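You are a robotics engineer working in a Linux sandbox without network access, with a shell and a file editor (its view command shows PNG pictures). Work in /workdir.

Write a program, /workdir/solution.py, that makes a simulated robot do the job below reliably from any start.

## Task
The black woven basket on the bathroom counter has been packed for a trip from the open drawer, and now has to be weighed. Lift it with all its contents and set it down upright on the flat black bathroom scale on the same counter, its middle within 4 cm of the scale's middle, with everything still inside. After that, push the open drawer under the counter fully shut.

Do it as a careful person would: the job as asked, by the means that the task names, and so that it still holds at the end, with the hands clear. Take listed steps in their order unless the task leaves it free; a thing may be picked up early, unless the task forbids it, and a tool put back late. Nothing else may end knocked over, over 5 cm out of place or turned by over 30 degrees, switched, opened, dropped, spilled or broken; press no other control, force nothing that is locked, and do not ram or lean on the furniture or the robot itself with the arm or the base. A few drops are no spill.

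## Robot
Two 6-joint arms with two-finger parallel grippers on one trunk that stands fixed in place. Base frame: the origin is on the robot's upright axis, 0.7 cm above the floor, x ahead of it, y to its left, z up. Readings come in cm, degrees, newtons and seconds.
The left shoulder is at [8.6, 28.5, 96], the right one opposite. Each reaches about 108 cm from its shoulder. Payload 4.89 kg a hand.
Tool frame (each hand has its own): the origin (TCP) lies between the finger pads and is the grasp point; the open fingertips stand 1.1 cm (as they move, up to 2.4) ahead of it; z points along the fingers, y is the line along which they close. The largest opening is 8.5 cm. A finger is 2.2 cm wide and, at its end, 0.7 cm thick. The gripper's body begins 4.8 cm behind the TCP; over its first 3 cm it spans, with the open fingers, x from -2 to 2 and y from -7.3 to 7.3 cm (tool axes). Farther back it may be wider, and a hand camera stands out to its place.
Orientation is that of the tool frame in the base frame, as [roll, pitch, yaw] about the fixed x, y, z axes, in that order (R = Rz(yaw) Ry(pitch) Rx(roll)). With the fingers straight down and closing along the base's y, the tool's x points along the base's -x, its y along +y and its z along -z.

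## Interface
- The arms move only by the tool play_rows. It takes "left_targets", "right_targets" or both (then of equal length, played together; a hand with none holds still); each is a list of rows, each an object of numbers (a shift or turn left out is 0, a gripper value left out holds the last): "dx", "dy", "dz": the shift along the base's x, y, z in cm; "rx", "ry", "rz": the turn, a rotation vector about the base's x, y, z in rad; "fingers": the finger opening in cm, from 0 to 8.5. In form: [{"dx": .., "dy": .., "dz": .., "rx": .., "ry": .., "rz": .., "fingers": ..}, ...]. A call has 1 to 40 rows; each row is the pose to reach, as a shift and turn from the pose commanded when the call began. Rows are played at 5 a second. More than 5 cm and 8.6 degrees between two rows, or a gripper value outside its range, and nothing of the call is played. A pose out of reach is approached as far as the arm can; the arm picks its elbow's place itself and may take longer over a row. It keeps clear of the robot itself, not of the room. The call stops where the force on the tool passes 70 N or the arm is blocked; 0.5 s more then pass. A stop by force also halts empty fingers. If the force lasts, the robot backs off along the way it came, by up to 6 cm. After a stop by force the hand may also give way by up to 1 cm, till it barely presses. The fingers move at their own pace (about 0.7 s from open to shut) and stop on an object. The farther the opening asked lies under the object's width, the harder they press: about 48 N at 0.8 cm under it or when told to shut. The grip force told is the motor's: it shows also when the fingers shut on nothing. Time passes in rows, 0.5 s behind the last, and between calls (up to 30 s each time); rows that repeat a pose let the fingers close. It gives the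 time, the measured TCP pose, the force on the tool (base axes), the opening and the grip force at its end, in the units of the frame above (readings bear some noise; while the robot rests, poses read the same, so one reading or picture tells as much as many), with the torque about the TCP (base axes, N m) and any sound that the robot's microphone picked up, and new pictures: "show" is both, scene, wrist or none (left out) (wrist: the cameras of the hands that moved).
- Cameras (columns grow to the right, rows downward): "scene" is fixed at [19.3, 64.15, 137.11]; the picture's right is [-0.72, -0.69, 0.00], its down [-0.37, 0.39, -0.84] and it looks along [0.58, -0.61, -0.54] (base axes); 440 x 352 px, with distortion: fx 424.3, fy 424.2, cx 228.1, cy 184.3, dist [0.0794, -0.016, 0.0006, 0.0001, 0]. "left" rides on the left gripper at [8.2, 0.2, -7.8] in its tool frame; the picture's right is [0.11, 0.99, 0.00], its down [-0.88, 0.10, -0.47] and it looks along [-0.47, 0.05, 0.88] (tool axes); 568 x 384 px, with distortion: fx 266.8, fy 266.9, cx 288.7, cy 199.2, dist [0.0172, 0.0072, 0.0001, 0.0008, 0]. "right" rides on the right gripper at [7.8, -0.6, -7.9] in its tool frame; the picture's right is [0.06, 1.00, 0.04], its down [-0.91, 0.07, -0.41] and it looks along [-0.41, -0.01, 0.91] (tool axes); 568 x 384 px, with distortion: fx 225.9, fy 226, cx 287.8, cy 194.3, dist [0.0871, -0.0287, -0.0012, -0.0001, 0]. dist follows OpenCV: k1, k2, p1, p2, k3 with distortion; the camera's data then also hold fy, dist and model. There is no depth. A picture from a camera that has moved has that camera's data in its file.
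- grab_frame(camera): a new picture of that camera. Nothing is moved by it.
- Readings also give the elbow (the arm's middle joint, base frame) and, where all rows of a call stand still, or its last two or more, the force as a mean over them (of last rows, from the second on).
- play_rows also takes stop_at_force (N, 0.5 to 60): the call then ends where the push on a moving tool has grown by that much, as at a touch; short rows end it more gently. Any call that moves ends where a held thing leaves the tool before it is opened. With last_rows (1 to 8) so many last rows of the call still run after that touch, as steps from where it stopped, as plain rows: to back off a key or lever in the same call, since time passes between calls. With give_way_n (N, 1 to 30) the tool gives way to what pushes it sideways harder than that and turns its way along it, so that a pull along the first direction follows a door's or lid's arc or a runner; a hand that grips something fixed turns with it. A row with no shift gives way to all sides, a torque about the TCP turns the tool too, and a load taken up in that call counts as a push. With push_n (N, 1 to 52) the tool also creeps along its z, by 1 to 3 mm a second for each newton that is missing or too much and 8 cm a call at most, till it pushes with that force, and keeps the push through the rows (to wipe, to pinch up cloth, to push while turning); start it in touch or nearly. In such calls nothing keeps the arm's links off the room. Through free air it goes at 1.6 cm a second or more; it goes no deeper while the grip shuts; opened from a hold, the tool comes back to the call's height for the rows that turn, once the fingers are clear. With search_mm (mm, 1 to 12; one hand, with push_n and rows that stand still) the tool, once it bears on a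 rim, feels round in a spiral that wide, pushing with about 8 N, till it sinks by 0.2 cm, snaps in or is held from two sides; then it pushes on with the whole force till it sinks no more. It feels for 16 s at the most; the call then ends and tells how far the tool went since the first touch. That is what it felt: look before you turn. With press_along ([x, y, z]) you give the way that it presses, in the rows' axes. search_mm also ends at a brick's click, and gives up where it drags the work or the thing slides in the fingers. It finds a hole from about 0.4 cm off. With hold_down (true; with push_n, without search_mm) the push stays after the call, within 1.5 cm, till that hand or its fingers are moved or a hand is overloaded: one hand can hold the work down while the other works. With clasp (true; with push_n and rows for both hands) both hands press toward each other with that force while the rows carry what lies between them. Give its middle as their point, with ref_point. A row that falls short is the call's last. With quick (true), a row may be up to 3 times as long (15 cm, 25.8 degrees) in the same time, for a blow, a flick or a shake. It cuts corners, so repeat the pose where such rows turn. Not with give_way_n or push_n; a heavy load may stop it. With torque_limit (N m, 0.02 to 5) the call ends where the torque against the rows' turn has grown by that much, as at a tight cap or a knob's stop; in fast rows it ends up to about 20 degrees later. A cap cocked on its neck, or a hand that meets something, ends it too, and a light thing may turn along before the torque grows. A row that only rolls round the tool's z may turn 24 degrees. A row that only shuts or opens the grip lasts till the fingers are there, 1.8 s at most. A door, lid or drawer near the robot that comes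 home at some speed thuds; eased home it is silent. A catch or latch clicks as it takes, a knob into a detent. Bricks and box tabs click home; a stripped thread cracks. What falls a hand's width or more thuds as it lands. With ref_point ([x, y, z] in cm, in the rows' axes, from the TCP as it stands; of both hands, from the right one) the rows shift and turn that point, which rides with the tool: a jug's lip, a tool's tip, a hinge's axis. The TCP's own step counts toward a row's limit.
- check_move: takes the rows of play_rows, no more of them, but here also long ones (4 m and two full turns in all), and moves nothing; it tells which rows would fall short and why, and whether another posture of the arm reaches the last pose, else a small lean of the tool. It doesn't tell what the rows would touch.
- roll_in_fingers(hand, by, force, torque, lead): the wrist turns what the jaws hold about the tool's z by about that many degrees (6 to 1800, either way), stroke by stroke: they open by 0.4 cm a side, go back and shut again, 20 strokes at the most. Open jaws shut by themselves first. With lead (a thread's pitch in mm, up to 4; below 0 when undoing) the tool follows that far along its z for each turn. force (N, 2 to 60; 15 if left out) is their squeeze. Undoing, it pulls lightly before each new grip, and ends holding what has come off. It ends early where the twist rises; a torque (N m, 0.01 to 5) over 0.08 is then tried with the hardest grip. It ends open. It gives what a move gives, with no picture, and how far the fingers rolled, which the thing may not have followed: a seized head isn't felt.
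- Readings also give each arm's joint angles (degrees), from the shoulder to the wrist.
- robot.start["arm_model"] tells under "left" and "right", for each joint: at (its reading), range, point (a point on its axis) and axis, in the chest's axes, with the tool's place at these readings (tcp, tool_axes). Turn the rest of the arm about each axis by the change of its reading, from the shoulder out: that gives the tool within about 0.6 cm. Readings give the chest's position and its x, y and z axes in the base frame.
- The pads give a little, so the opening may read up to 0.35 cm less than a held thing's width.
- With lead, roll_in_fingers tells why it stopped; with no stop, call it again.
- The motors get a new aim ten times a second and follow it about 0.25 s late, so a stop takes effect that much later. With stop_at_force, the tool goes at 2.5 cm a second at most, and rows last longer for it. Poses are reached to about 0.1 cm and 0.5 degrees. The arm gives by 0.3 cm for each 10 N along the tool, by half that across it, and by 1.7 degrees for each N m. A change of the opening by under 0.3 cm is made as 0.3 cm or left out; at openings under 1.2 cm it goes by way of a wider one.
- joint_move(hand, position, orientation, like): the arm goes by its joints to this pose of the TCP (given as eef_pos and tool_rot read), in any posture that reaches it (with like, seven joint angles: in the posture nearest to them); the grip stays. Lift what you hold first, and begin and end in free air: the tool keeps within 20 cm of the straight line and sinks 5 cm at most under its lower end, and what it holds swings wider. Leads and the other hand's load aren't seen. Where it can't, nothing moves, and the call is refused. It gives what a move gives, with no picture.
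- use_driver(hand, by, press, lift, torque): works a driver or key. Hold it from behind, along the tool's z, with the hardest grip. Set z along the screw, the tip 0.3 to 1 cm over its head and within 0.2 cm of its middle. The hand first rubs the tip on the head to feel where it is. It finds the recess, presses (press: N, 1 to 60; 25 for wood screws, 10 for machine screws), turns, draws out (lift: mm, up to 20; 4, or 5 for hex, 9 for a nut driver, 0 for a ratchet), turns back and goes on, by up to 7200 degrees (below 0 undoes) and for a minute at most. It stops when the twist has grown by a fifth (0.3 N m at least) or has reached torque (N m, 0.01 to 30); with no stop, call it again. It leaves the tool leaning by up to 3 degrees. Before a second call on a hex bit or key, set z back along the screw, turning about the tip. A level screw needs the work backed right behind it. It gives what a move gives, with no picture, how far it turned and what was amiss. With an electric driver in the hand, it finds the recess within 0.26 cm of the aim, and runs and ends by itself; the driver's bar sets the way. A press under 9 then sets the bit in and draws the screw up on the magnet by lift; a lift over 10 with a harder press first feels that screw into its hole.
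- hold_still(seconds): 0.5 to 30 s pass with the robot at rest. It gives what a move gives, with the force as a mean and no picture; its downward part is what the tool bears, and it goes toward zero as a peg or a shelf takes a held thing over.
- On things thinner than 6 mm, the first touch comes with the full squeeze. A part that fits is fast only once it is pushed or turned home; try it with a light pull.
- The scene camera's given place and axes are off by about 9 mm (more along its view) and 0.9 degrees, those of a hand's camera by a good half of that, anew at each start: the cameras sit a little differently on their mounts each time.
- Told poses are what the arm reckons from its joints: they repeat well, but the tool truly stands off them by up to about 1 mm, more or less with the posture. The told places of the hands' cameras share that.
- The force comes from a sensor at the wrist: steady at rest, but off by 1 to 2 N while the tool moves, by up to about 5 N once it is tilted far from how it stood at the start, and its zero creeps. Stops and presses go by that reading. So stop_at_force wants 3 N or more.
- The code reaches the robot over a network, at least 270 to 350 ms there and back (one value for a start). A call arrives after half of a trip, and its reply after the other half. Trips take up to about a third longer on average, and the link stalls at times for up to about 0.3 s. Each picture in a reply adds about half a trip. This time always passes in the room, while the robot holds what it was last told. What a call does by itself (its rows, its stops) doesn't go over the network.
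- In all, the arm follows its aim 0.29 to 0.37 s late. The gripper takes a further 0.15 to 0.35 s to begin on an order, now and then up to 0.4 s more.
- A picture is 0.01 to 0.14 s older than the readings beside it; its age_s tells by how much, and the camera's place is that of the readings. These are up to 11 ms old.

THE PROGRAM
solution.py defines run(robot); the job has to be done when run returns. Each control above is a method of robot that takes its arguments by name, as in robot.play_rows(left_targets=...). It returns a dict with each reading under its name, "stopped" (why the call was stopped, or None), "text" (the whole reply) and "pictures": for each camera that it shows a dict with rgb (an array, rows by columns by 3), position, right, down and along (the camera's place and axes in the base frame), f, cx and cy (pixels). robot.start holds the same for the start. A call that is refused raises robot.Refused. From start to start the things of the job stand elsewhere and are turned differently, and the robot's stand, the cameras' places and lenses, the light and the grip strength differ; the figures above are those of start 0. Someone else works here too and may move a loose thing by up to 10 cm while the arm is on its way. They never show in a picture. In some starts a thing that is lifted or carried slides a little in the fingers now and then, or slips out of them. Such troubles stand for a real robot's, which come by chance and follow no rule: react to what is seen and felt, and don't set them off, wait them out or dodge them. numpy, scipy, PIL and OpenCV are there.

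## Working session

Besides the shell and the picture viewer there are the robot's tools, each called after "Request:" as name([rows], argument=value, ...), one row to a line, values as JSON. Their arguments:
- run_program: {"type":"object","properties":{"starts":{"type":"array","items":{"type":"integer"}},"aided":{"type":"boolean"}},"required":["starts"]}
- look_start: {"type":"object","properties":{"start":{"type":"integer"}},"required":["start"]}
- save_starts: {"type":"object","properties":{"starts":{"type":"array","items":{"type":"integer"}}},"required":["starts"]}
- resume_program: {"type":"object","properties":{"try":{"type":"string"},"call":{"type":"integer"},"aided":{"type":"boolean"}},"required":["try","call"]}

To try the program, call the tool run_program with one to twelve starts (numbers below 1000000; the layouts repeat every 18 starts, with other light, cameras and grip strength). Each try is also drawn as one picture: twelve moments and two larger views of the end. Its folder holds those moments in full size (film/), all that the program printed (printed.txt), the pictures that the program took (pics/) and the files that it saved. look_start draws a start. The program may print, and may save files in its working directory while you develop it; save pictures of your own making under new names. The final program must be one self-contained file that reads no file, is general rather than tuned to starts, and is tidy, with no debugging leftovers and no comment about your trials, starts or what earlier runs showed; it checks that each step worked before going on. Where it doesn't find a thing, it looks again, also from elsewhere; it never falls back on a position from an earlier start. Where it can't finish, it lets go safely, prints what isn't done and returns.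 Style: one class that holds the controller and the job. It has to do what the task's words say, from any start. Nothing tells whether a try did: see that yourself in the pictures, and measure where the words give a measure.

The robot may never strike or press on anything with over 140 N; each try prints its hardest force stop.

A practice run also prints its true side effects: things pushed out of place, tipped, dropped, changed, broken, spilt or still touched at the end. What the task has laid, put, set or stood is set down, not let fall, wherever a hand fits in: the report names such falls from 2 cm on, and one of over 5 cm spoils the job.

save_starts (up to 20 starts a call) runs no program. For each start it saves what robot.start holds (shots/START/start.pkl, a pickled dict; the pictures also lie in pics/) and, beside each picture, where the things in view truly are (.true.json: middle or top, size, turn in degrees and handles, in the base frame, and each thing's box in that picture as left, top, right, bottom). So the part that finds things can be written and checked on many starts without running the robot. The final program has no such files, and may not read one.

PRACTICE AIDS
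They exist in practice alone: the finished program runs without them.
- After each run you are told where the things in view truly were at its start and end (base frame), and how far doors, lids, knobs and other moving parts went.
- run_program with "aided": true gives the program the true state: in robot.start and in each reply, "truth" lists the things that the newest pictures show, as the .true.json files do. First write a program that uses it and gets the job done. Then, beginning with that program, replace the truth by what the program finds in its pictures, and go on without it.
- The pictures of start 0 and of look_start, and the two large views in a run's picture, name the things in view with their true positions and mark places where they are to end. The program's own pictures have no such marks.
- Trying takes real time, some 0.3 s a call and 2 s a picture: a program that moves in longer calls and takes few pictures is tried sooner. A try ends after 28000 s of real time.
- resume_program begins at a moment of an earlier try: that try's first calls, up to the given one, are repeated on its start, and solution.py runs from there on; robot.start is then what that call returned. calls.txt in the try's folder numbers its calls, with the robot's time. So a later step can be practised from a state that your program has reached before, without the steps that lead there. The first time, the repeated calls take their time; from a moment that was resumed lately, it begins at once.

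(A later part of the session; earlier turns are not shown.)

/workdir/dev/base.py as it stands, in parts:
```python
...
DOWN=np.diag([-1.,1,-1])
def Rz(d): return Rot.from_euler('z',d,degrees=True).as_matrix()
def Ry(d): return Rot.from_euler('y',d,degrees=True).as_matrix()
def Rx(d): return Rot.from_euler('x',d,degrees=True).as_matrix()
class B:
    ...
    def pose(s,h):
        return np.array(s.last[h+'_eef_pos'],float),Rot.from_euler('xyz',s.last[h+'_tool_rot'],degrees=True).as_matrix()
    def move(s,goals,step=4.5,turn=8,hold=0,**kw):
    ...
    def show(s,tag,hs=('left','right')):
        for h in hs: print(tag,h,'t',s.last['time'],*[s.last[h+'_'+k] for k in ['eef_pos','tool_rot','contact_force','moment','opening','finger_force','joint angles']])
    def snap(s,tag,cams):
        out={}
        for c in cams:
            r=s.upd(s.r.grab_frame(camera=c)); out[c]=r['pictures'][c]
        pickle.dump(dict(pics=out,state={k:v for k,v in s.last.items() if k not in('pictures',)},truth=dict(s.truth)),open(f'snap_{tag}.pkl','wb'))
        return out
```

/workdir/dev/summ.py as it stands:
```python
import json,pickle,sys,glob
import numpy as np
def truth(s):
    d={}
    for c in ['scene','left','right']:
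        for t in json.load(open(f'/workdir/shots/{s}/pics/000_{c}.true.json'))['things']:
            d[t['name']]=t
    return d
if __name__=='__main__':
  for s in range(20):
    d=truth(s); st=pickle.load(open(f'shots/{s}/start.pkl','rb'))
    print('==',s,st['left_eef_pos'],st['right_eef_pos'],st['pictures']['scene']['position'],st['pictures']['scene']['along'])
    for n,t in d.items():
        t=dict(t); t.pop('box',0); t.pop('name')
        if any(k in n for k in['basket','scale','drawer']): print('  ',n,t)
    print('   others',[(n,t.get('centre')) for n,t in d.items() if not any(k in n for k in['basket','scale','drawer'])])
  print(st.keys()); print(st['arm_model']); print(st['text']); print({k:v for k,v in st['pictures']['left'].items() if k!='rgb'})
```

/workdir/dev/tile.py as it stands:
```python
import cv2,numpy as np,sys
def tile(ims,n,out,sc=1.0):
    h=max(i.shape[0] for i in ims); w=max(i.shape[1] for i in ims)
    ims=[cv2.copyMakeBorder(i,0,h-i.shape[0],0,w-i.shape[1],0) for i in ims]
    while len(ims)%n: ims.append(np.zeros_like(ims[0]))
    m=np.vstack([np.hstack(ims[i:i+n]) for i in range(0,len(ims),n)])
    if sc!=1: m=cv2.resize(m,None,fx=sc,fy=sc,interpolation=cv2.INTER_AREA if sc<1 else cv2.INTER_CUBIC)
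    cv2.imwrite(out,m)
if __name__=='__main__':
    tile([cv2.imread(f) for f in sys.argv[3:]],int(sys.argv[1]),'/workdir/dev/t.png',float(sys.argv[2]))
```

View /workdir/dev/t.png

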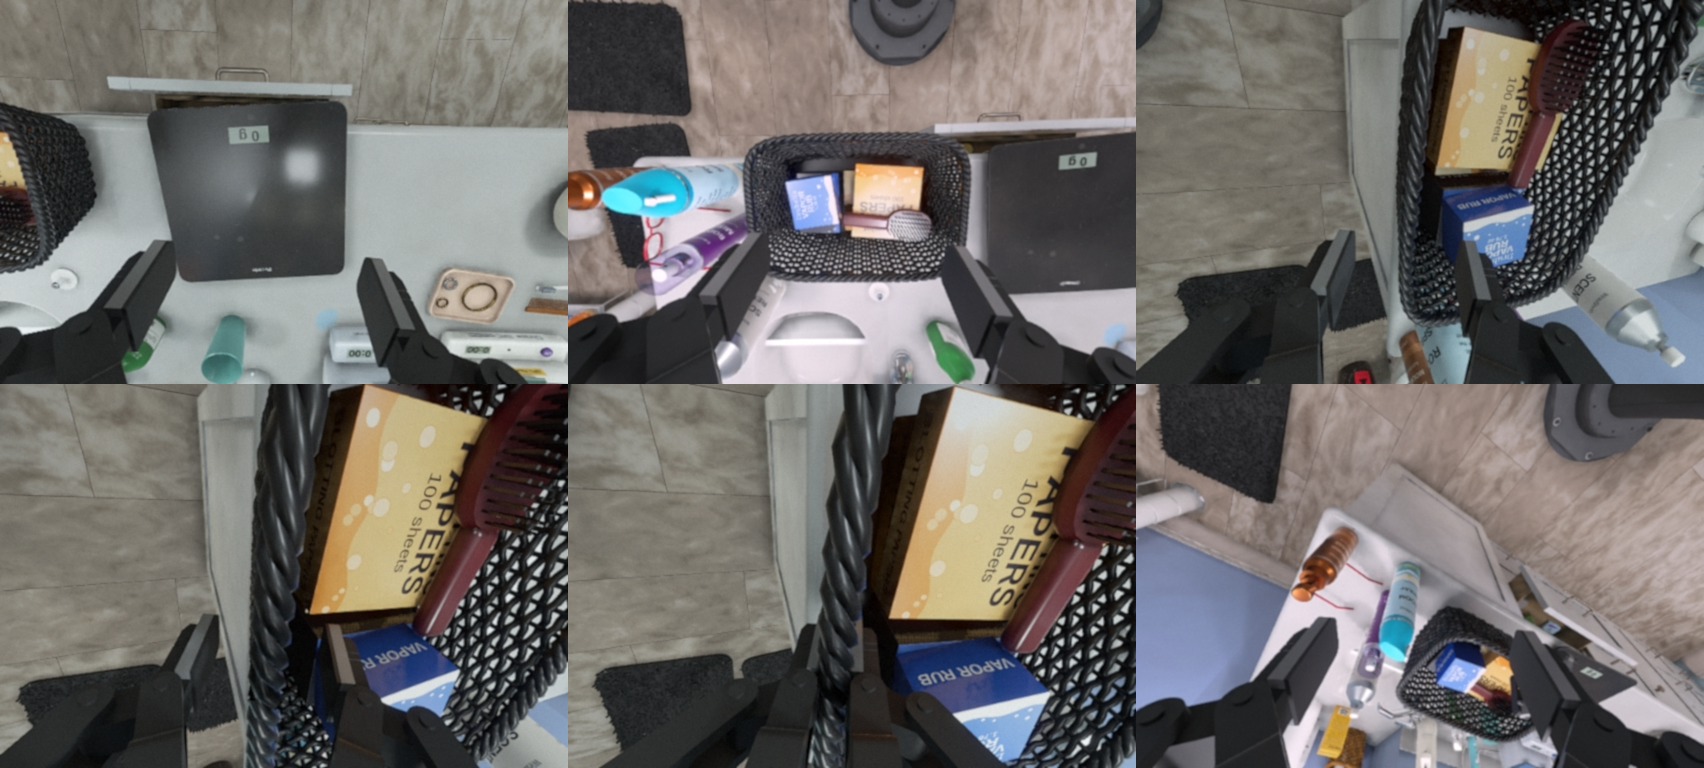

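```bash
cd /workdir; cat > dev/kin.py <<'E'
import sys; sys.path.insert(0,'/workdir/dev')
from base import *
from summ import truth
from scipy.optimize import least_squares
st=pickle.load(open('/workdir/shots/0/start.pkl','rb')); M=st['arm_model']
def fk(h,q):
    m=M[h]; R=np.eye(3); t=np.zeros(3); pts=[]
    for i in range(7):
        p=np.array(m['point'][i]); a=np.array(m['axis'][i]); pts.append(R@p+t+[0,0,96])
        r=Rot.from_rotvec(a*np.radians(q[i]-m['at'][i])).as_matrix()
        t=t+R@(p-r@p); R=R@r
    return R@np.array(m['tcp'])+t+[0,0,96],R@np.array(m['tool_axes']).T,np.array(pts)
def ik(h,p,R,q0=None):
    q0=np.array(M[h]['at'] if q0 is None else q0,float); idx=[0,1,3,4,5,6]; rg=np.array(M[h]['range'])[idx]
    def f(x):
        q=np.zeros(7); q[idx]=x; a,b,_=fk(h,q)
        return np.r_[a-p,30*Rot.from_matrix(b@R.T).as_rotvec()]
    r=least_squares(f,q0[idx],bounds=(rg[:,0],rg[:,1])); q=np.zeros(7); q[idx]=r.x
    return q,np.linalg.norm(r.fun)
if __name__=='__main__':
  np.set_printoptions(precision=0,suppress=True,linewidth=200)
  for s in [0,1,5,7,9,11,13,17]:
    d=truth(s); t=d['black woven basket']; c=np.array(t['centre']); W,L,H=t['size']; yaw=(t['yaw']+90)%180-90; top=t['foot_top_z'][1]
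    sc=np.array(d['bathroom scale pan']['top']); sy=d['bathroom scale pan']['yaw']+90
    for lean in (0,15,30):
        R=Ry(-13)@Rx(-lean)@Rz(90)@DOWN
        g=np.array([c[0],c[1],top])+Rz(yaw)@np.array([-W/2+1.2,0,-2.5])
        g2=np.array([sc[0],sc[1],top+2.4])+Rz(sy)@np.array([-W/2+1.2,0,-2.5])
        a=ik('left',g,Rz(yaw)@R); b=ik('left',g+[0,0,12],Rz(yaw)@R); e=ik('left',g2,Rz(sy)@R)
        v=ik('left',[c[0]-2,c[1]+6,top+22],Ry(-5)@Rx(-30)@Rz(90)@DOWN)
        print(s,lean,a[0],'%.1f'%a[1],b[0][3].round(),'%.1f'%b[1],e[0],'%.1f'%e[1],v[0],'%.1f'%v[1])
    hd=np.array(d['top far right counter drawer']['handles'][0])
    for pit in (45,70):
        print('   drawer',pit,ik('left',hd-[8,0,0],Ry(-pit)@DOWN)[0],ik('left',hd+[8,0,0],Ry(-pit)@DOWN)[0])
E
python3 dev/kin.py
```

```text
0 0 [ 37.  48.   0.  61. 119.  98. 130.] 0.0 50.0 0.0 [  6.  24.   0.  99. 136.  93. 104.] 0.0 [ 20.  39.   0.  46. 101.  64. 112.] 0.0
0 15 [ 33.  44.   0.  73. 136.  86. 126.] 0.0 64.0 0.0 [ -0.  22.   0. 104. 141.  77.  99.] 0.0 [ 20.  39.   0.  46. 101.  64. 112.] 0.0
0 30 [ 29.  42.   0.  81. 151.  72. 124.] 0.0 75.0 0.0 [ -6.  22.   0. 108. 145.  61.  93.] 0.0 [ 20.  39.   0.  46. 101.  64. 112.] 0.0
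   drawer 45 [ 19.  71.   0. 133. 247. 103.  14.] [ 13.  67.   0. 114. 225.  99.   9.]
   drawer 70 [ 25.  87.   0. 120. 273. 114.  10.] [ 14.  83.   0. 105. 257. 103.   5.]
1 0 [ 41.  63.   0.  36. 110.  97. 120.] 0.0 19.0 0.0 [  2.  37.   0.  83. 132.  87.  79.] 0.0 [ 29.  59.   0.  14.  93.  66. 122.] 0.0
1 15 [ 38.  58.   0.  50. 126.  82. 116.] 0.0 40.0 0.0 [ -3.  37.   0.  82. 127.  72.  73.] 0.0 [ 29.  59.   0.  14.  93.  66. 122.] 0.0
1 30 [ 34.  56.   0.  59. 138.  67. 114.] 0.0 52.0 0.0 [ -8.  39.   0.  80. 119.  58.  66.] 0.0 [ 29.  59.   0.  14.  93.  66. 122.] 0.0
   drawer 45 [ 34.  67.   0. 115. 222. 113.  25.] [ 25.  70.   0.  95. 207. 107.  18.]
   drawer 70 [ 38.  84.   0. 103. 252. 125.  15.] [ 27.  85.   0.  85. 238. 116.  10.]
5 0 [ 41.  59.   0.  29.  99.  98. 127.] 0.0 2.0 1.2 [ 12.  39.   0.  64. 116.  90.  88.] 0.0 [ 26.  59.   0.   2.  83.  65. 120.] 2.5
5 15 [ 37.  51.   0.  48. 118.  85. 123.] 0.0 31.0 0.0 [  7.  38.   0.  66. 115.  74.  83.] 0.0 [ 26.  59.   0.   2.  83.  65. 120.] 2.5
5 30 [ 33.  48.   0.  60. 134.  71. 122.] 0.0 48.0 0.0 [  3.  39.   0.  66. 112.  58.  77.] 0.0 [ 26.  59.   0.   2.  83.  65. 120.] 2.5
   drawer 45 [ 22.  58.   0. 126. 227. 106.  16.] [ 16.  60.   0. 105. 209. 101.  11.]
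   drawer 70 [ 26.  76.   0. 117. 261. 114.   9.] [ 18.  75.   0.  98. 243. 107.   6.]
7 0 [ 31.  47.   0.  55. 113.  97. 123.] 0.0 41.0 0.0 [ -3.  37.   0.  70. 120.  88.  81.] 0.0 [ 15.  51.   0.  16.  80.  62. 107.] 0.0
7 15 [ 27.  43.   0.  67. 128.  83. 119.] 0.0 56.0 0.0 [ -7.  37.   0.  70. 116.  72.  75.] 0.0 [ 15.  51.   0.  16.  80.  62. 107.] 0.0
7 30 [ 23.  41.   0.  76. 141.  69. 117.] 0.0 67.0 0.0 [-12.  39.   0.  68. 109.  58.  68.] 0.0 [ 15.  51.   0.  16.  80.  62. 107.] 0.0
   drawer 45 [  7.  65.   0. 135. 244.  95.   5.] [  5.  62.   0. 113. 220.  94.   4.]
   drawer 70 [ 11.  81.   0. 124. 273. 101.   4.] [  6.  78.   0. 106. 254.  95.   2.]
9 0 [ 45.  65.   0.  18.  92.  99. 132.] 0.0 2.0 2.4 [  6.  34.   0.  71. 118.  86.  72.] 0.0 [ 30.  59.   0.   2.  84.  66. 124.] 2.5
9 15 [ 42.  53.   0.  44. 117.  87. 128.] 0.0 24.0 0.0 [  2.  36.   0.  68. 110.  71.  66.] 0.0 [ 30.  59.   0.   2.  84.  66. 124.] 2.5
9 30 [ 38.  49.   0.  57. 135.  73. 127.] 0.0 45.0 0.0 [-2. 39.  0. 64. 99. 58. 58.] 0.0 [ 30.  59.   0.   2.  84.  66. 124.] 2.5
   drawer 45 [ 30.  58.   0. 125. 224. 111.  22.] [ 22.  60.   0. 106. 209. 105.  16.]
   drawer 70 [ 35.  76.   0. 115. 257. 122.  13.] [ 24.  75.   0.  98. 242. 113.   9.]
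11 0 [ 46.  56.   0.  53. 119.  99. 131.] 0.0 44.0 0.0 [ 13.  32.   0.  95. 139.  92.  99.] 0.0 [ 31.  41.   0.  50. 112.  67. 124.] 0.0
11 15 [ 42.  51.   0.  66. 137.  86. 127.] 0.0 59.0 0.0 [  7.  31.   0.  99. 143.  76.  94.] 0.0 [ 31.  41.   0.  50. 112.  67. 124.] 0.0
11 30 [ 38.  50.   0.  75. 153.  72. 125.] 0.0 70.0 0.0 [  2.  31.   0. 101. 145.  60.  88.] 0.0 [ 31.  41.   0.  50. 112.  67. 124.] 0.0
   drawer 45 [ 38.  71.   0. 121. 231. 116.  29.] [ 27.  71.   0. 105. 218. 109.  20.]
   drawer 70 [ 44.  88.   0. 108. 259. 130.  18.] [ 30.  86.   0.  94. 247. 118.  11.]
13 0 [ 39.  47.   0.  47. 104.  98. 128.] 0.0 24.0 0.0 [  6.  20.   0.  88. 121.  92. 100.] 0.0 [ 23.  55.   0.   2.  75.  64. 116.] 0.6
13 15 [ 35.  41.   0.  62. 122.  85. 124.] 0.0 46.0 0.0 [ -0.  18.   0.  92. 124.  76.  94.] 0.0 [ 23.  55.   0.   2.  75.  64. 116.] 0.6
13 30 [ 31.  38.   0.  72. 137.  71. 122.] 0.0 60.0 0.0 [ -6.  18.   0.  95. 125.  60.  88.] 0.0 [ 23.  55.   0.   2.  75.  64. 116.] 0.6
   drawer 45 [ 18.  57.   0. 140. 241. 103.  13.] [ 12.  55.   0. 121. 220.  98.   9.]
   drawer 70 [ 24.  76.   0. 130. 273. 113.   9.] [ 14.  72.   0. 114. 255. 103.   5.]
17 0 [ 47.  60.   0.  28.  97.  99. 136.] 0.0 2.0 1.4 [  7.  28.   0.  82. 123.  92.  97.] 0.0 [ 32.  58.   0.   2.  82.  67. 125.] 0.6
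17 15 [ 44.  51.   0.  50. 120.  88. 133.] 0.0 34.0 0.0 [  1.  26.   0.  85. 125.  75.  91.] 0.0 [ 32.  58.   0.   2.  82.  67. 125.] 0.6
17 30 [ 40.  46.   0.  63. 139.  75. 131.] 0.0 52.0 0.0 [ -4.  27.   0.  88. 126.  59.  86.] 0.0 [ 32.  58.   0.   2.  82.  67. 125.] 0.6
   drawer 45 [ 34.  59.   0. 130. 228. 113.  25.] [ 24.  59.   0. 111. 213. 106.  17.]
   drawer 70 [ 39.  77.   0. 119. 261. 126.  15.] [ 26.  75.   0. 103. 247. 115.  10.]
```

```bash
cd /workdir; cat dev/base.py > solution.py; cat >> solution.py <<'E'
def run(robot):
    b=B(robot)
    def bk():
        t=b.truth['black woven basket']; return np.array(t['centre']),t['size'],(t['yaw']+90)%180-90,t['foot_top_z'][1]
    def tr(tag):
        t=b.truth['black woven basket']; print('TRUTH',tag,b.last['time'],t['centre'],t['yaw'],t['tilt'],t['foot_top_z'],b.truth['bathroom scale pan']['top'],b.truth['bathroom scale pan']['yaw']); b.show('     ',['left'])
    tr('start')
    V=Ry(-10)@Rx(-25)@Rz(90)@DOWN
    pl,pr=b.pose('left')[0],b.pose('right')[0]
    b.move({'left':([pl[0],pl[1],122],None,8.5),'right':([min(pr[0],58),pr[1],123],None,8.5)})
    b.move({'left':([78,32,122],V,8.5),'right':([45,-58,123],Rz(45)@Ry(-15)@DOWN,8.5)},hold=1)
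    b.snap('A',['left','right']); tr('A')
    b.move({'left':([76,11,122],V,8.5)},hold=1); b.snap('B',['left']); tr('B')
    b.move({'left':([70,-10,121],V,8.5)},hold=1); b.snap('C',['left']); tr('C')
    G=Ry(-13)@Rx(-20)@Rz(90)@DOWN
    for i in range(3):
        c,(W,L,H),yaw,top=bk()
        R=Rz(yaw)@G; up=Rz(yaw)@Ry(-13)@np.array([0,0,1.])
        off=np.array([-W/2+1.2,0,-2.6])
        g=np.array([c[0],c[1],top])+Rz(yaw)@off
        b.move({'left':(g+up*12,R,8.5)},hold=1); b.snap(f'D{i}',['left']); tr('D')
        if np.linalg.norm(bk()[0]-c)>0.5: continue
        b.move({'left':(g+up*6,R,5)},hold=1); b.snap(f'D{i}b',['left']); tr('Db')
        if np.linalg.norm(bk()[0]-c)>0.5: continue
        b.move({'left':(g,R,5)},step=1,stop_at_force=6); b.snap(f'E{i}',['left']); tr('E')
        if np.linalg.norm(bk()[0]-c)<0.5: break
    b.move({'left':(None,None,0)},hold=2)
    b.move({'left':(g+[0,0,4.2],R,None)},step=1,hold=2); b.snap('F',['left']); tr('F')
    sc=np.array(b.truth['bathroom scale pan']['top']); sy=b.truth['bathroom scale pan']['yaw']+90
    g2=np.array([sc[0],sc[1],top+4.2])+Rz(sy)@(off+[-0.8,0,0])
    p0,R0=b.pose('right'); p1=np.array([sc[0]-14,sc[1]-42,120]); R1=Rz(70)@Ry(-22)@DOWN
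    for f in (0.33,0.66,1):
        b.move({'left':((g+[0,0,4.2])*(1-f)+g2*f,Rz(yaw*(1-f)+sy*f)@G,None),'right':(p0*(1-f)+p1*f,R1,None)},step=2.5,hold=2); b.snap(f'G{f}',['right']); tr('G')
    b.snap('G',['left'])
    sc=np.array(b.truth['bathroom scale pan']['top']); sy=b.truth['bathroom scale pan']['yaw']+90
    g2=np.array([sc[0],sc[1],top+4.2])+Rz(sy)@(off+[-0.8,0,0])
    b.move({'left':(g2,Rz(sy)@G,None)},step=2)
    b.move({'left':(g2-[0,0,3],None,None)},step=0.25,stop_at_force=5); tr('down')
    b.move({'left':(None,None,5)},hold=1)
    p=b.pose('left')[0]; up=Rz(sy)@Ry(-13)@np.array([0,0,1.])
    b.move({'left':(p+up*8,None,None)},step=2)
    b.move({'left':([sc[0],sc[1]+8,top+26],V,8.5)},hold=1); b.snap('I',['left','right']); tr('I')
    d=b.truth['top far right counter drawer']; hd=np.array(d['handles'][0]); ax=np.array(d['axis']); dy=np.degrees(np.arctan2(-ax[1],-ax[0]))
    b.move({'left':([60,16,top+18],Ry(10)@DOWN,8.5),'right':([50,-35,120],DOWN,None)},hold=1); b.snap('J0',['left'])
    b.move({'left':([45,16,top+12],Ry(0)@DOWN,8.5)},hold=1); b.snap('J1',['left'])
    P=Rz(dy)@Ry(-45)@DOWN
    p=hd+ax*5+[0,0,7]
    b.move({'left':(p+ax*3+[0,0,18],P,0)})
    b.move({'left':(p,P,0)},hold=1); b.snap('K0',['left']); tr('K0')
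    b.move({'left':(p-ax*12,P,0)},step=1,stop_at_force=3); tr('touch')
    for i in range(3):
        r=b.move({'left':(p-ax*22,P,0)},step=1,stop_at_force=12); tr('push'); print([l for l in r['text'].split('\n') if 'sound' in l or 'hear' in l])
        if abs(r['left_contact_force'][0])>30: break
    b.move({'left':(p,P,0)},hold=1); b.snap('K1',['left']); tr('K1')
    b.move({'left':([45,16,top+12],Ry(0)@DOWN,8.5)},hold=1); b.snap('L',['left'])
E
```

```text
(no output)
```

Request:
run_program(starts=[0,1,7], aided=true)

```text
start 0: the program ran to its end; ended at 77 s after 46 calls; force stops 0; side effects: none; picture: runs/003_start0/film.png
truly, at the start (base frame, cm): black woven basket middle [76.2, -14.6, 85.7], turned -176.0 degrees; bathroom scale pan top [79.2, 25.0, 81.4], turned -81.0 degrees; top far right counter drawer middle [74.9, 20.5, 59.5], slid to 9.73 (shut 0.0, open 37.0); vapor rub box middle [75.6, -21.1, 88.8], turned -168.0 degrees; blotting papers box middle [75.6, -9.8, 85.9], turned -90.0 degrees; room spray can middle [74.1, -36.8, 90.7], turned -90.0 degrees; hairbrush middle [78.7, -9.6, 88.9], turned 88.0 degrees; cotton balls box middle [76.7, -21.0, 83.0], turned -176.0 degrees; heat patches box middle [75.9, -10.7, 82.0], turned -86.0 degrees; body mist can middle [83.1, -36.2, 89.7], turned -105.0 degrees; bathroom scale middle [77.5, 24.7, 80.3], turned -81.0 degrees; tanning mousse can middle [75.7, -52.0, 88.9], turned -115.0 degrees; left arm of the red reading glasses middle [80.0, -45.3, 81.3], turned to -0.0 degrees (shut 0.0, open 80.0); scent refill can middle [96.3, -31.5, 90.2], turned -100.0 degrees
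truly, at the end (base frame, cm): black woven basket middle [79.2, 24.8, 88.0], turned -171.0 degrees; top far right counter drawer middle [84.6, 21.2, 59.5], slid to -0.0 (shut 0.0, open 37.0); vapor rub box middle [79.0, 18.3, 91.2], turned -163.0 degrees; room spray can middle [74.1, -36.8, 90.7], turned -90.0 degrees; blotting papers box middle [78.2, 29.6, 88.2], turned -85.0 degrees; cotton balls box middle [80.2, 18.5, 85.3], turned -171.0 degrees; heat patches box middle [78.6, 28.6, 84.4], turned -81.0 degrees; bathroom scale middle [78.0, 24.8, 80.3], turned -81.0 degrees; hairbrush middle [81.3, 29.9, 91.3], turned 93.0 degrees; tanning mousse can middle [75.7, -52.0, 88.9], turned -115.0 degrees; body mist can middle [83.1, -36.2, 89.7], turned -105.0 degrees
truly, parts that move: top far right counter drawer slides from 0 (shut) to 370 (open) mm: 97.3 at the start, -0 to 97.3 on the way, -0 at the end; left arm of the red reading glasses turns from 0 (shut) to 80 (open) degrees: -0 at the start, -0 to -0 on the way, -0 at the end; soap dispenser pump slides from 0 (shut) to 13 (open) mm: -0 at the start, -0 to -0 on the way, -0 at the end; right arm of the red reading glasses turns from 0 (shut) to 80 (open) degrees: 0 at the start, 0 to 0 on the way, 0 at the end; pin tin lid turns from 0 (shut) to 110 (open) degrees: -0 at the start, -0 to -0 on the way, -0 at the end; pin tin lid turns from 0 (shut) to 110 (open) degrees: -0 at the start, -0 to -0 on the way, -0 at the end; pin tin lid turns from 0 (shut) to 110 (open) degrees: -0 at the start, -0 to -0 on the way, -0 at the end; pin tin lid turns from 0 (shut) to 110 (open) degrees: -0 at the start, -0 to -0 on the way, -0 at the end
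t t 41.0 [68.79, 23.29, 91.92] [-166.3, -19.7, -85.5] [-0.5, 1.0, -4.5] [-0.26, 0.53, -0.04] 0.77 48.0 [-2.2, 21.3, 0.0, 106.7, 143.3, 71.5, 97.2]
TRUTH I 47.1 [78.7, 24.7, 88.0] -171.0 0 [81.4, 94.6] [79.2, 25.0, 81.4] -81.0
      left t 47.1 [79.15, 33.02, 118.23] [-169.0, -24.7, -94.8] [-0.7, 0.3, 0.5] [-0.01, -0.07, 0.01] 8.5 0.0 [-12.2, 26.9, 0.0, 55.4, 86.3, 63.4, 76.3]
TRUTH K0 59.2 [78.7, 24.7, 88.0] -171.0 0 [81.4, 94.6] [79.2, 25.0, 81.4] -81.0
      left t 59.2 [51.69, 18.6, 70.51] [-179.9, 45.2, -175.3] [-0.8, -0.6, 0.5] [0.05, -0.05, 0.04] 0.0 38.6 [20.1, 56.8, 0.0, 134.4, 233.6, 107.2, 18.0]
STOPPED stopped in row 7 (left hand): the force on the tool changed by as much as was asked; the commanded pose now lies on the row's line, as far along as the tool got
TRUTH touch 63.2 [78.7, 24.7, 88.0] -171.0 0 [81.4, 94.6] [79.2, 25.0, 81.4] -81.0
      left t 63.2 [57.3, 19.09, 70.51] [-179.9, 45.1, -175.3] [-0.6, -0.3, -0.2] [0.04, -0.14, -0.01] 0.0 38.9 [16.7, 55.8, 0.0, 128.2, 227.1, 104.9, 15.4]
STOPPED stopped in row 12 (left hand): the force on the tool changed by as much as was asked; the commanded pose now lies on the row's line, as far along as the tool got
TRUTH push 68.5 [79.1, 24.8, 88.0] -171.0 0 [81.4, 94.6] [79.6, 25.1, 81.4] -81.0
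      left t 68.5 [66.91, 19.77, 70.53] [179.9, 46.0, -175.3] [-3.9, -0.4, -3.7] [-0.05, -0.56, 0.05] 0.0 38.7 [12.9, 56.9, 0.0, 115.7, 217.3, 102.7, 12.4]
['heard: thud']
STOPPED stopped in row 2 (left hand): the force on the tool changed by as much as was asked; the commanded pose now lies on the row's line, as far along as the tool got
TRUTH push 69.9 [79.1, 24.8, 88.0] -171.0 0 [81.4, 94.6] [79.7, 25.1, 81.4] -81.0
      left t 69.9 [66.92, 19.73, 70.54] [-179.8, 45.9, -175.4] [-4.6, 0.0, -4.0] [-0.16, -0.57, -0.04] 0.0 37.3 [12.8, 56.9, 0.0, 115.8, 217.3, 102.2, 12.3]
[]
STOPPED stopped in row 2 (left hand): the force on the tool changed by as much as was asked; the commanded pose now lies on the row's line, as far along as the tool got
TRUTH push 71.3 [79.2, 24.8, 88.0] -171.0 0 [81.4, 94.6] [79.7, 25.1, 81.4] -81.0
      left t 71.3 [66.93, 19.72, 70.53] [180.0, 45.6, -175.4] [-5.1, -0.6, -1.8] [-0.01, -0.49, 0.04] 0.0 38.6 [12.8, 56.7, 0.0, 115.7, 216.6, 102.3, 12.4]
[]
TRUTH K1 73.3 [79.2, 24.8, 88.0] -171.0 0 [81.4, 94.6] [79.7, 25.1, 81.4] -81.0
      left t 73.3 [51.73, 18.71, 70.77] [180.0, 44.0, -175.4] [-0.4, -0.4, 0.2] [0.02, -0.03, 0.01] 0.0 39.0 [19.8, 55.3, 0.0, 134.7, 231.4, 106.7, 18.1]

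start 1: the program ran to its end; ended at 82 s after 46 calls; force stops 0; side effects: chest rub was pushed out of place; red hairbrush was pushed out of place; picture: runs/003_start1/film.png
truly, at the start (base frame, cm): black woven basket middle [76.4, -28.1, 83.5], turned 169.0 degrees; bathroom scale pan top [89.2, 23.4, 79.4], turned -103.0 degrees; top far right counter drawer middle [79.0, 4.8, 58.4], slid to 9.3 (shut 0.0, open 35.3); vapor rub box middle [74.2, -33.9, 86.5], turned 177.0 degrees; blotting papers box middle [77.1, -23.5, 83.7], turned -105.0 degrees; hairbrush middle [80.0, -24.1, 86.6], turned 73.0 degrees; heat patches box middle [77.1, -24.4, 80.0], turned -101.0 degrees; cotton balls box middle [75.3, -34.1, 80.9], turned 169.0 degrees; room spray can middle [71.0, -49.4, 88.3], turned -98.0 degrees; body mist can middle [79.7, -49.9, 87.3], turned -113.0 degrees; scent refill can middle [92.8, -47.1, 87.8], turned -108.0 degrees; basin stopper middle [96.7, -14.5, 78.4], turned 137.0 degrees
truly, at the end (base frame, cm): black woven basket middle [88.8, 23.3, 85.7], turned 166.0 degrees; bathroom scale pan top [89.2, 23.4, 79.4], turned -103.0 degrees; top far right counter drawer middle [88.3, 4.3, 58.4], slid to -0.0 (shut 0.0, open 35.3); room spray can middle [71.0, -49.4, 88.3], turned -98.0 degrees
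truly, parts that move: top far right counter drawer slides from 0 (shut) to 353 (open) mm: 93 at the start, -0 to 93 on the way, -0 at the end; left arm of the red reading glasses turns from 0 (shut) to 80 (open) degrees: 0 at the start, 0 to 0 on the way, 0 at the end; soap dispenser pump slides from 0 (shut) to 12 (open) mm: -0 at the start, -0 to -0 on the way, -0 at the end; right arm of the red reading glasses turns from 0 (shut) to 80 (open) degrees: 0 at the start, 0 to 0 on the way, 0 at the end; pin tin lid turns from 0 (shut) to 110 (open) degrees: -0 at the start, -0 to -0 on the way, -0 at the end; ultrasonic cleaner start button slides from 0 (shut) to 3 (open) mm: -0 at the start, -0 to -0 on the way, -0 at the end; top right counter drawer slides from 0 (shut) to 353 (open) mm: 0 at the start, 0 to 0 on the way, 0 at the end; ultrasonic cleaner lid turns from 0 (shut) to 105 (open) degrees: -0 at the start, -0 to -0 on the way, -0 at the end
, 79.4] -103.0
      left t 43.8 [79.4, 25.66, 90.15] [-165.9, -18.9, -107.7] [0.1, 1.2, -5.9] [0.23, 0.66, -0.02] 0.76 50.3 [-5.0, 36.1, 0.0, 83.1, 125.6, 67.5, 71.0]
TRUTH I 51.0 [88.8, 23.3, 85.7] 166.0 0 [79.4, 92.0] [89.2, 23.4, 79.4] -103.0
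      left t 51.0 [89.18, 31.44, 115.7] [-168.7, -24.7, -94.9] [-0.3, 1.0, -0.5] [-0.16, -0.05, -0.01] 8.51 0.0 [-9.5, 45.9, 0.0, 28.2, 79.7, 63.6, 79.4]
TRUTH K0 63.9 [88.8, 23.3, 85.7] 166.0 0 [79.4, 92.0] [89.2, 23.4, 79.4] -103.0
      left t 63.9 [56.49, 6.0, 69.35] [-179.9, 45.2, 177.2] [-1.0, 3.1, 1.1] [-0.31, 0.01, -0.29] 0.0 36.1 [30.4, 57.5, 0.0, 117.8, 217.0, 109.1, 20.2]
STOPPED stopped in row 8 (left hand): the force on the tool changed by as much as was asked; the commanded pose now lies on the row's line, as far along as the tool got
TRUTH touch 68.2 [88.8, 23.3, 85.7] 166.0 0 [79.4, 92.0] [89.2, 23.4, 79.4] -103.0
      left t 68.2 [62.09, 5.71, 69.36] [-179.9, 45.1, 177.2] [-0.3, 2.6, 0.2] [-0.24, 0.0, -0.24] 0.0 36.0 [27.5, 58.5, 0.0, 110.8, 211.7, 107.1, 18.0]
STOPPED stopped in row 11 (left hand): the force on the tool changed by as much as was asked; the commanded pose now lies on the row's line, as far along as the tool got
TRUTH push 73.3 [88.8, 23.3, 85.7] 166.0 0 [79.4, 92.0] [89.2, 23.4, 79.4] -103.0
      left t 73.3 [71.22, 5.16, 69.33] [-179.9, 45.1, 177.2] [-2.6, 3.4, 0.6] [-0.28, 0.0, -0.29] 0.0 35.7 [23.9, 61.5, 0.0, 97.7, 202.4, 104.6, 15.2]
['heard: thud']
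STOPPED stopped in row 2 (left hand): the force on the tool changed by as much as was asked; the commanded pose now lies on the row's line, as far along as the tool got
TRUTH push 74.8 [88.8, 23.3, 85.7] 166.0 0 [79.4, 92.0] [89.2, 23.4, 79.4] -103.0
      left t 74.8 [71.22, 5.16, 69.33] [-179.9, 45.1, 177.1] [-2.0, 2.9, 0.3] [-0.27, 0.03, -0.27] 0.0 36.0 [23.9, 61.5, 0.0, 97.7, 202.4, 104.6, 15.2]
[]
STOPPED stopped in row 2 (left hand): the force on the tool changed by as much as was asked; the commanded pose now lies on the row's line, as far along as the tool got
TRUTH push 76.2 [88.8, 23.3, 85.7] 166.0 0 [79.4, 92.0] [89.2, 23.4, 79.4] -103.0
      left t 76.2 [71.22, 5.16, 69.34] [-179.9, 45.1, 177.1] [-1.7, 3.0, 0.0] [-0.28, 0.01, -0.28] 0.0 35.5 [23.9, 61.5, 0.0, 97.7, 202.4, 104.6, 15.2]
[]
TRUTH K1 78.2 [88.8, 23.3, 85.7] 166.0 0 [79.4, 92.0] [89.2, 23.4, 79.4] -103.0
      left t 78.2 [56.56, 6.02, 69.47] [179.7, 44.7, 176.8] [-0.4, 2.8, 0.6] [-0.27, 0.02, -0.26] 0.0 35.7 [30.3, 57.0, 0.0, 117.8, 216.1, 109.0, 20.0]

start 7: the program ran to its end; ended at 76 s after 46 calls; force stops 0; side effects: none; picture: runs/003_start7/film.png
truly, at the start (base frame, cm): black woven basket middle [82.7, -9.6, 90.2], turned -177.0 degrees; bathroom scale pan top [95.0, 29.9, 85.7], turned -97.0 degrees; top far right counter drawer middle [80.9, 26.1, 62.6], slid to 10.26 (shut 0.0, open 39.0); vapor rub box middle [81.8, -16.4, 93.5], turned -169.0 degrees; blotting papers box middle [82.3, -4.5, 90.5], turned -91.0 degrees; room spray can middle [80.4, -34.3, 95.5], turned -90.0 degrees; hairbrush middle [85.6, -4.4, 93.6], turned 87.0 degrees; cotton balls box middle [83.0, -16.4, 87.4], turned -177.0 degrees; heat patches box middle [82.5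, -5.5, 86.4], turned -87.0 degrees
truly, at the end (base frame, cm): black woven basket middle [94.6, 29.7, 92.7], turned 171.0 degrees; top far right counter drawer middle [91.1, 27.0, 62.6], slid to 0.0 (shut 0.0, open 39.0); room spray can middle [80.4, -34.3, 95.5], turned -90.0 degrees
truly, parts that move: top far right counter drawer slides from 0 (shut) to 390 (open) mm: 102.6 at the start, -0 to 102.6 on the way, 0 at the end; left arm of the red reading glasses turns from 0 (shut) to 80 (open) degrees: 0 at the start, 0 to 0 on the way, 0 at the end; soap dispenser pump slides from 0 (shut) to 13 (open) mm: -0 at the start, -0 to -0 on the way, -0 at the end; pin tin lid turns from 0 (shut) to 110 (open) degrees: -0 at the start, -0 to -0 on the way, -0 at the end; electric toothbrush power button slides from 0 (shut) to 4 (open) mm: -0 at the start, -0 to -0 on the way, -0 at the end; ultrasonic cleaner lid turns from 0 (shut) to 105 (open) degrees: -0 at the start, -0 to -0 on the way, -0 at the end; pin tin lid turns from 0 (shut) to 110 (open) degrees: -0 at the start, -0 to -0 on the way, -0 at the end; pin tin lid turns from 0 (shut) to 110 (open) degrees: -0 at the start, -0 to -0 on the way, -0 at the end
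l changed by as much as was asked; the commanded pose now lies on the row's line, as far along as the tool got
TRUTH down 40.0 [94.6, 29.8, 93.1] 172.0 2 [85.5, 100.6] [95.0, 29.9, 85.7] -97.0
      left t 40.0 [83.93, 31.29, 98.21] [-165.5, -18.8, -102.1] [0.0, -1.2, -4.7] [0.55, 0.67, 0.02] 0.84 84.1 [-8.9, 35.9, 0.0, 70.9, 114.4, 67.6, 73.0]
TRUTH I 46.3 [94.6, 29.7, 92.7] 171.0 0 [85.7, 99.6] [95.0, 29.9, 85.7] -97.0
      left t 46.3 [90.77, 35.76, 117.55] [-167.6, -23.0, -97.0] [-0.4, -1.6, 0.1] [0.23, -0.05, 0.05] 8.53 0.0 [-12.1, 56.3, 0.0, 4.9, 66.2, 64.5, 74.6]
TRUTH K0 58.4 [94.6, 29.7, 92.7] 171.0 0 [85.7, 99.6] [95.0, 29.9, 85.7] -97.0
      left t 58.4 [56.56, 24.07, 74.0] [-179.7, 45.0, -174.7] [-0.9, 1.2, 2.0] [-0.12, 0.08, -0.14] 0.0 61.9 [9.8, 50.2, 0.0, 134.9, 229.1, 100.4, 10.9]
TRUTH touch 64.6 [94.6, 29.7, 92.7] 171.0 0 [85.7, 99.6] [95.0, 29.9, 85.7] -97.0
      left t 64.6 [68.62, 25.06, 74.01] [179.6, 44.7, -175.1] [-1.1, 0.6, 0.9] [-0.03, 0.04, -0.05] 0.0 62.3 [6.3, 50.9, 0.0, 118.4, 213.4, 98.3, 8.1]
STOPPED stopped in row 6 (left hand): the force on the tool changed by as much as was asked; the commanded pose now lies on the row's line, as far along as the tool got
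TRUTH push 67.6 [94.6, 29.7, 92.7] 171.0 0 [85.7, 99.6] [95.0, 29.9, 85.7] -97.0
      left t 67.6 [72.55, 25.49, 73.94] [179.6, 44.8, -175.1] [-1.1, 1.0, 1.3] [-0.09, 0.02, -0.11] 0.0 61.8 [5.3, 52.3, 0.0, 112.5, 209.1, 97.5, 7.3]
['heard: thud']
STOPPED stopped in row 2 (left hand): the force on the tool changed by as much as was asked; the commanded pose now lies on the row's line, as far along as the tool got
TRUTH push 69.0 [94.6, 29.7, 92.7] 171.0 0 [85.7, 99.6] [95.0, 29.9, 85.7] -97.0
      left t 69.0 [72.55, 25.48, 73.95] [179.7, 44.7, -175.1] [-0.9, 0.8, 1.1] [-0.08, 0.07, -0.08] 0.0 62.0 [5.3, 52.3, 0.0, 112.5, 209.0, 97.5, 7.3]
[]
STOPPED stopped in row 2 (left hand): the force on the tool changed by as much as was asked; the commanded pose now lies on the row's line, as far along as the tool got
TRUTH push 70.3 [94.6, 29.7, 92.7] 171.0 0 [85.7, 99.6] [95.0, 29.9, 85.7] -97.0
      left t 70.3 [72.55, 25.47, 73.96] [179.9, 45.2, -174.9] [-1.7, 0.8, 1.9] [-0.1, 0.13, -0.14] 0.0 62.0 [5.3, 52.5, 0.0, 112.6, 209.8, 97.4, 7.4]
[]
TRUTH K1 72.2 [94.6, 29.7, 92.7] 171.0 0 [85.7, 99.6] [95.0, 29.9, 85.7] -97.0
      left t 72.2 [56.61, 24.08, 74.02] [-180.0, 45.2, -174.9] [-0.3, 0.6, 0.7] [-0.05, 0.01, -0.09] 0.0 61.8 [9.9, 50.3, 0.0, 134.8, 229.3, 100.6, 10.7]
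```

```bash
cd /workdir; ls runs; cat runs/*_start1/printed.txt | cut -c1-200
```

```text
002_start0
003_start0
003_start1
003_start7
TRUTH start 0.0 [76.4, -28.1, 83.5] 169.0 0 [77.2, 89.7] [89.2, 23.4, 79.4] -103.0
      left t 0.0 [52.48, 19.6, 108.59] [180.0, 0.0, 180.0] [0.0, 0.0, 0.0] [0.0, 0.0, 0.0] 8.51 0.1 [10.6, 1.4, 0.0, 96.9, 98.3, 90.0, 10.7]
TRUTH A 5.6 [76.4, -28.1, 83.5] 169.0 0 [77.2, 89.7] [89.2, 23.4, 79.4] -103.0
      left t 5.6 [78.01, 31.98, 122.04] [-169.2, -24.8, -94.4] [-0.9, 1.0, 0.0] [-0.14, -0.12, 0.0] 8.51 0.1 [-11.6, 26.2, 0.0, 51.0, 81.5, 63.4, 77.5]
TRUTH B 9.1 [76.4, -28.1, 83.5] 169.0 0 [77.2, 89.7] [89.2, 23.4, 79.4] -103.0
      left t 9.1 [75.98, 11.02, 121.99] [-168.7, -24.6, -94.6] [-0.4, 1.1, 0.3] [-0.12, -0.05, -0.01] 8.51 0.2 [6.3, 27.7, 0.0, 51.0, 91.8, 66.3, 96.9]
TRUTH C 11.9 [76.4, -28.1, 83.5] 169.0 0 [77.2, 89.7] [89.2, 23.4, 79.4] -103.0
      left t 11.9 [69.98, -9.99, 120.97] [-168.9, -24.4, -95.1] [-0.1, 1.1, 0.4] [-0.12, -0.01, -0.04] 8.51 0.0 [24.2, 34.9, 0.0, 42.7, 97.1, 71.3, 114.8]
TRUTH D 15.2 [76.4, -28.1, 83.5] 169.0 0 [77.2, 89.7] [89.2, 23.4, 79.4] -103.0
      left t 15.2 [64.68, -25.84, 98.86] [-166.2, -19.6, -105.3] [-0.1, 1.6, 0.1] [-0.21, -0.02, -0.03] 8.51 0.0 [37.2, 47.9, 0.0, 52.4, 120.9, 77.8, 116.6]
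TRUTH Db 17.5 [76.4, -28.1, 83.5] 169.0 0 [77.2, 89.7] [89.2, 23.4, 79.4] -103.0
      left t 17.5 [66.0, -26.05, 92.91] [-166.2, -19.6, -105.8] [-0.3, 0.9, 0.7] [-0.08, -0.04, 0.0] 5.04 0.1 [36.7, 51.9, 0.0, 53.8, 126.1, 77.4, 115.6]
TRUTH E 21.5 [76.4, -28.1, 83.5] 169.0 0 [77.2, 89.7] [89.2, 23.4, 79.4] -103.0
      left t 21.5 [67.31, -26.37, 87.13] [-166.4, -19.1, -105.7] [-0.5, 0.8, 0.2] [-0.09, -0.07, 0.01] 5.04 0.1 [36.4, 56.9, 0.0, 53.0, 129.8, 77.6, 115.2]
TRUTH F 27.1 [76.4, -28.5, 87.1] 167.0 2 [80.2, 94.1] [89.2, 23.4, 79.4] -103.0
      left t 27.1 [67.3, -26.33, 91.2] [-166.1, -19.6, -106.0] [-0.2, 1.0, -8.2] [-0.04, 0.65, -0.01] 0.97 49.4 [36.3, 54.4, 0.0, 51.6, 126.4, 77.1, 115.0]
TRUTH G 30.8 [80.3, -11.5, 86.8] 167.0 4 [79.7, 94.0] [89.2, 23.4, 79.4] -103.0
      left t 30.8 [71.3, -9.19, 91.4] [-166.3, -19.3, -106.0] [0.0, 0.3, -7.5] [0.12, 0.74, -0.02] 1.08 48.7 [23.9, 42.4, 0.0, 72.8, 132.1, 73.4, 102.7]
TRUTH G 35.5 [84.4, 5.4, 86.9] 165.0 4 [79.8, 94.0] [89.2, 23.4, 79.4] -103.0
      left t 35.5 [75.4, 7.9, 91.3] [-165.7, -19.5, -107.5] [-0.3, 0.5, -7.6] [0.11, 0.71, -0.02] 1.08 48.2 [9.7, 36.3, 0.0, 82.6, 131.4, 69.2, 86.9]
TRUTH G 39.0 [88.7, 23.3, 86.9] 166.0 1 [80.3, 93.6] [89.2, 23.4, 79.4] -103.0
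      left t 39.0 [79.37, 25.72, 91.33] [-166.4, -19.6, -107.5] [-0.2, 0.7, -7.8] [0.07, 0.75, -0.02] 0.76 50.0 [-5.2, 35.4, 0.0, 82.1, 123.2, 67.0, 70.8]
STOPPED stopped in row 8 (left hand): the force on the tool changed by as much as was asked; the commanded pose now lies on the row's line, as far along as the tool got
TRUTH down 43.8 [88.8, 23.3, 85.9] 166.0 1 [79.3, 92.4] [89.2, 23.4, 79.4] -103.0
      left t 43.8 [79.4, 25.66, 90.15] [-165.9, -18.9, -107.7] [0.1, 1.2, -5.9] [0.23, 0.66, -0.02] 0.76 50.3 [-5.0, 36.1, 0.0, 83.1, 125.6, 67.5, 71.0]
TRUTH I 51.0 [88.8, 23.3, 85.7] 166.0 0 [79.4, 92.0] [89.2, 23.4, 79.4] -103.0
      left t 51.0 [89.18, 31.44, 115.7] [-168.7, -24.7, -94.9] [-0.3, 1.0, -0.5] [-0.16, -0.05, -0.01] 8.51 0.0 [-9.5, 45.9, 0.0, 28.2, 79.7, 63.6, 79.4]
TRUTH K0 63.9 [88.8, 23.3, 85.7] 166.0 0 [79.4, 92.0] [89.2, 23.4, 79.4] -103.0
      left t 63.9 [56.49, 6.0, 69.35] [-179.9, 45.2, 177.2] [-1.0, 3.1, 1.1] [-0.31, 0.01, -0.29] 0.0 36.1 [30.4, 57.5, 0.0, 117.8, 217.0, 109.1, 20.2]
STOPPED stopped in row 8 (left hand): the force on the tool changed by as much as was asked; the commanded pose now lies on the row's line, as far along as the tool got
TRUTH touch 68.2 [88.8, 23.3, 85.7] 166.0 0 [79.4, 92.0] [89.2, 23.4, 79.4] -103.0
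      left t 68.2 [62.09, 5.71, 69.36] [-179.9, 45.1, 177.2] [-0.3, 2.6, 0.2] [-0.24, 0.0, -0.24] 0.0 36.0 [27.5, 58.5, 0.0, 110.8, 211.7, 107.1, 18.0]
STOPPED stopped in row 11 (left hand): the force on the tool changed by as much as was asked; the commanded pose now lies on the row's line, as far along as the tool got
TRUTH push 73.3 [88.8, 23.3, 85.7] 166.0 0 [79.4, 92.0] [89.2, 23.4, 79.4] -103.0
      left t 73.3 [71.22, 5.16, 69.33] [-179.9, 45.1, 177.2] [-2.6, 3.4, 0.6] [-0.28, 0.0, -0.29] 0.0 35.7 [23.9, 61.5, 0.0, 97.7, 202.4, 104.6, 15.2]
['heard: thud']
STOPPED stopped in row 2 (left hand): the force on the tool changed by as much as was asked; the commanded pose now lies on the row's line, as far along as the tool got
TRUTH push 74.8 [88.8, 23.3, 85.7] 166.0 0 [79.4, 92.0] [89.2, 23.4, 79.4] -103.0
      left t 74.8 [71.22, 5.16, 69.33] [-179.9, 45.1, 177.1] [-2.0, 2.9, 0.3] [-0.27, 0.03, -0.27] 0.0 36.0 [23.9, 61.5, 0.0, 97.7, 202.4, 104.6, 15.2]
[]
STOPPED stopped in row 2 (left hand): the force on the tool changed by as much as was asked; the commanded pose now lies on the row's line, as far along as the tool got
TRUTH push 76.2 [88.8, 23.3, 85.7] 166.0 0 [79.4, 92.0] [89.2, 23.4, 79.4] -103.0
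      left t 76.2 [71.22, 5.16, 69.34] [-179.9, 45.1, 177.1] [-1.7, 3.0, 0.0] [-0.28, 0.01, -0.28] 0.0 35.5 [23.9, 61.5, 0.0, 97.7, 202.4, 104.6, 15.2]
[]
TRUTH K1 78.2 [88.8, 23.3, 85.7] 166.0 0 [79.4, 92.0] [89.2, 23.4, 79.4] -103.0
      left t 78.2 [56.56, 6.02, 69.47] [179.7, 44.7, 176.8] [-0.4, 2.8, 0.6] [-0.27, 0.02, -0.26] 0.0 35.7 [30.3, 57.0, 0.0, 117.8, 216.1, 109.0, 20.0]
```

```bash
cd /workdir; cat > dev/rel.py <<'E'
import pickle,sys,glob,numpy as np
for d in sys.argv[1:]:
  S=sorted([(pickle.load(open(f,'rb')),f) for f in glob.glob(d+'/snap_*.pkl')],key=lambda s:s[0]['state']['time'])
  for s,f in S:
    t=s['truth']; b=t['black woven basket']; c=np.array(b['centre']); a=np.radians(b['yaw']+180); R=np.array([[np.cos(a),np.sin(a),0],[-np.sin(a),np.cos(a),0],[0,0,1]])
    print(f.split('snap_')[1],b['tilt'],*[(n[:5],(R@(np.array(t[n]['centre'])-c)).round(1).tolist(),(t[n]['yaw']-b['yaw'])%360) for n in ['vapor rub box','hairbrush','blotting papers box']])
  print(list(t))
E
python3 dev/rel.py runs/003_start1; cd runs/003_start1/pics; ls *.png | tr '\n' ' '; python3 /workdir/dev/tile.py 4 0.8 $(ls *.png | tail -n +4)
```

```text
A.pkl 0 ('vapor', [-1.1, -6.1, 3.0], 8.0) ('hairb', [2.8, 4.6, 3.1], 264.0) ('blott', [-0.2, 4.6, 0.2], 86.0)
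B.pkl 0 ('vapor', [-1.1, -6.1, 3.0], 8.0) ('hairb', [2.8, 4.6, 3.1], 264.0) ('blott', [-0.2, 4.6, 0.2], 86.0)
C.pkl 0 ('vapor', [-1.1, -6.1, 3.0], 8.0) ('hairb', [2.8, 4.6, 3.1], 264.0) ('blott', [-0.2, 4.6, 0.2], 86.0)
D0.pkl 0 ('vapor', [-1.1, -6.1, 3.0], 8.0) ('hairb', [2.8, 4.6, 3.1], 264.0) ('blott', [-0.2, 4.6, 0.2], 86.0)
D0b.pkl 0 ('vapor', [-1.1, -6.1, 3.0], 8.0) ('hairb', [2.8, 4.6, 3.1], 264.0) ('blott', [-0.2, 4.6, 0.2], 86.0)
E0.pkl 0 ('vapor', [-1.1, -6.1, 3.0], 8.0) ('hairb', [2.8, 4.6, 3.1], 264.0) ('blott', [-0.2, 4.6, 0.2], 86.0)
F.pkl 2 ('vapor', [-0.5, -6.2, 3.2], 7.0) ('hairb', [3.9, 4.3, 2.9], 263.0) ('blott', [0.6, 4.4, 0.1], 85.0)
G0.33.pkl 4 ('vapor', [4.2, -6.3, 2.8], 341.0) ('hairb', [6.5, 3.4, 2.7], 278.0) ('blott', [1.3, 3.5, 0.1], 86.0)
G0.66.pkl 4 ('vapor', [4.3, -6.3, 2.8], 341.0) ('hairb', [6.4, 3.6, 2.7], 279.0) ('blott', [1.2, 3.5, 0.1], 87.0)
G.pkl 1 ('vapor', [4.1, -6.3, 3.2], 342.0) ('hairb', [6.1, 3.5, 3.1], 279.0) ('blott', [1.2, 3.5, 0.2], 87.0)
G1.pkl 1 ('vapor', [4.1, -6.3, 3.2], 342.0) ('hairb', [6.1, 3.5, 3.1], 279.0) ('blott', [1.2, 3.5, 0.2], 87.0)
I.pkl 0 ('vapor', [4.0, -6.3, 3.0], 342.0) ('hairb', [6.2, 3.4, 3.1], 279.0) ('blott', [1.2, 3.4, 0.2], 87.0)
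J0.pkl 0 ('vapor', [4.0, -6.3, 3.0], 342.0) ('hairb', [6.2, 3.4, 3.1], 279.0) ('blott', [1.2, 3.4, 0.2], 87.0)
J1.pkl 0 ('vapor', [4.0, -6.3, 3.0], 342.0) ('hairb', [6.2, 3.4, 3.1], 279.0) ('blott', [1.2, 3.4, 0.2], 87.0)
K0.pkl 0 ('vapor', [4.0, -6.3, 3.0], 342.0) ('hairb', [6.2, 3.4, 3.1], 279.0) ('blott', [1.2, 3.4, 0.2], 87.0)
K1.pkl 0 ('vapor', [4.0, -6.3, 3.0], 342.0) ('hairb', [6.2, 3.4, 3.1], 279.0) ('blott', [1.2, 3.4, 0.2], 87.0)
L.pkl 0 ('vapor', [4.0, -6.3, 3.0], 342.0) ('hairb', [6.2, 3.4, 3.1], 279.0) ('blott', [1.2, 3.4, 0.2], 87.0)
['black woven basket', 'bathroom scale pan', 'top far right counter drawer', 'vapor rub box', 'blotting papers box', 'hairbrush', 'heat patches box', 'cotton balls box', 'room spray can', 'body mist can', 'scent refill can', 'basin stopper', 'left arm of the red reading glasses', 'tanning mousse can', 'soap dispenser pump', 'right arm of the red reading glasses', 'pumice stone', 'lip balm jar', 'soap dispenser', 'bathroom scale', 'rinsing cup', 'pin tin lid', 'silver ring', 'ultrasonic cleaner start button', 'gold ring', 'jewelry dish', 'gold bangle', 'top right counter drawer', 'soaking bowl', 'ultrasonic cleaner lid', 'comb', 'pin tin', 'middle far right counter drawer']
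000_left.png 000_right.png 000_scene.png 004_left.png 005_right.png 007_left.png 010_left.png 012_left.png 015_left.png 017_left.png 021_left.png 024_right.png 026_right.png 029_right.png 030_left.png 037_left.png 038_right.png 041_left.png 044_left.png 048_left.png 055_left.png 058_left.png 
```

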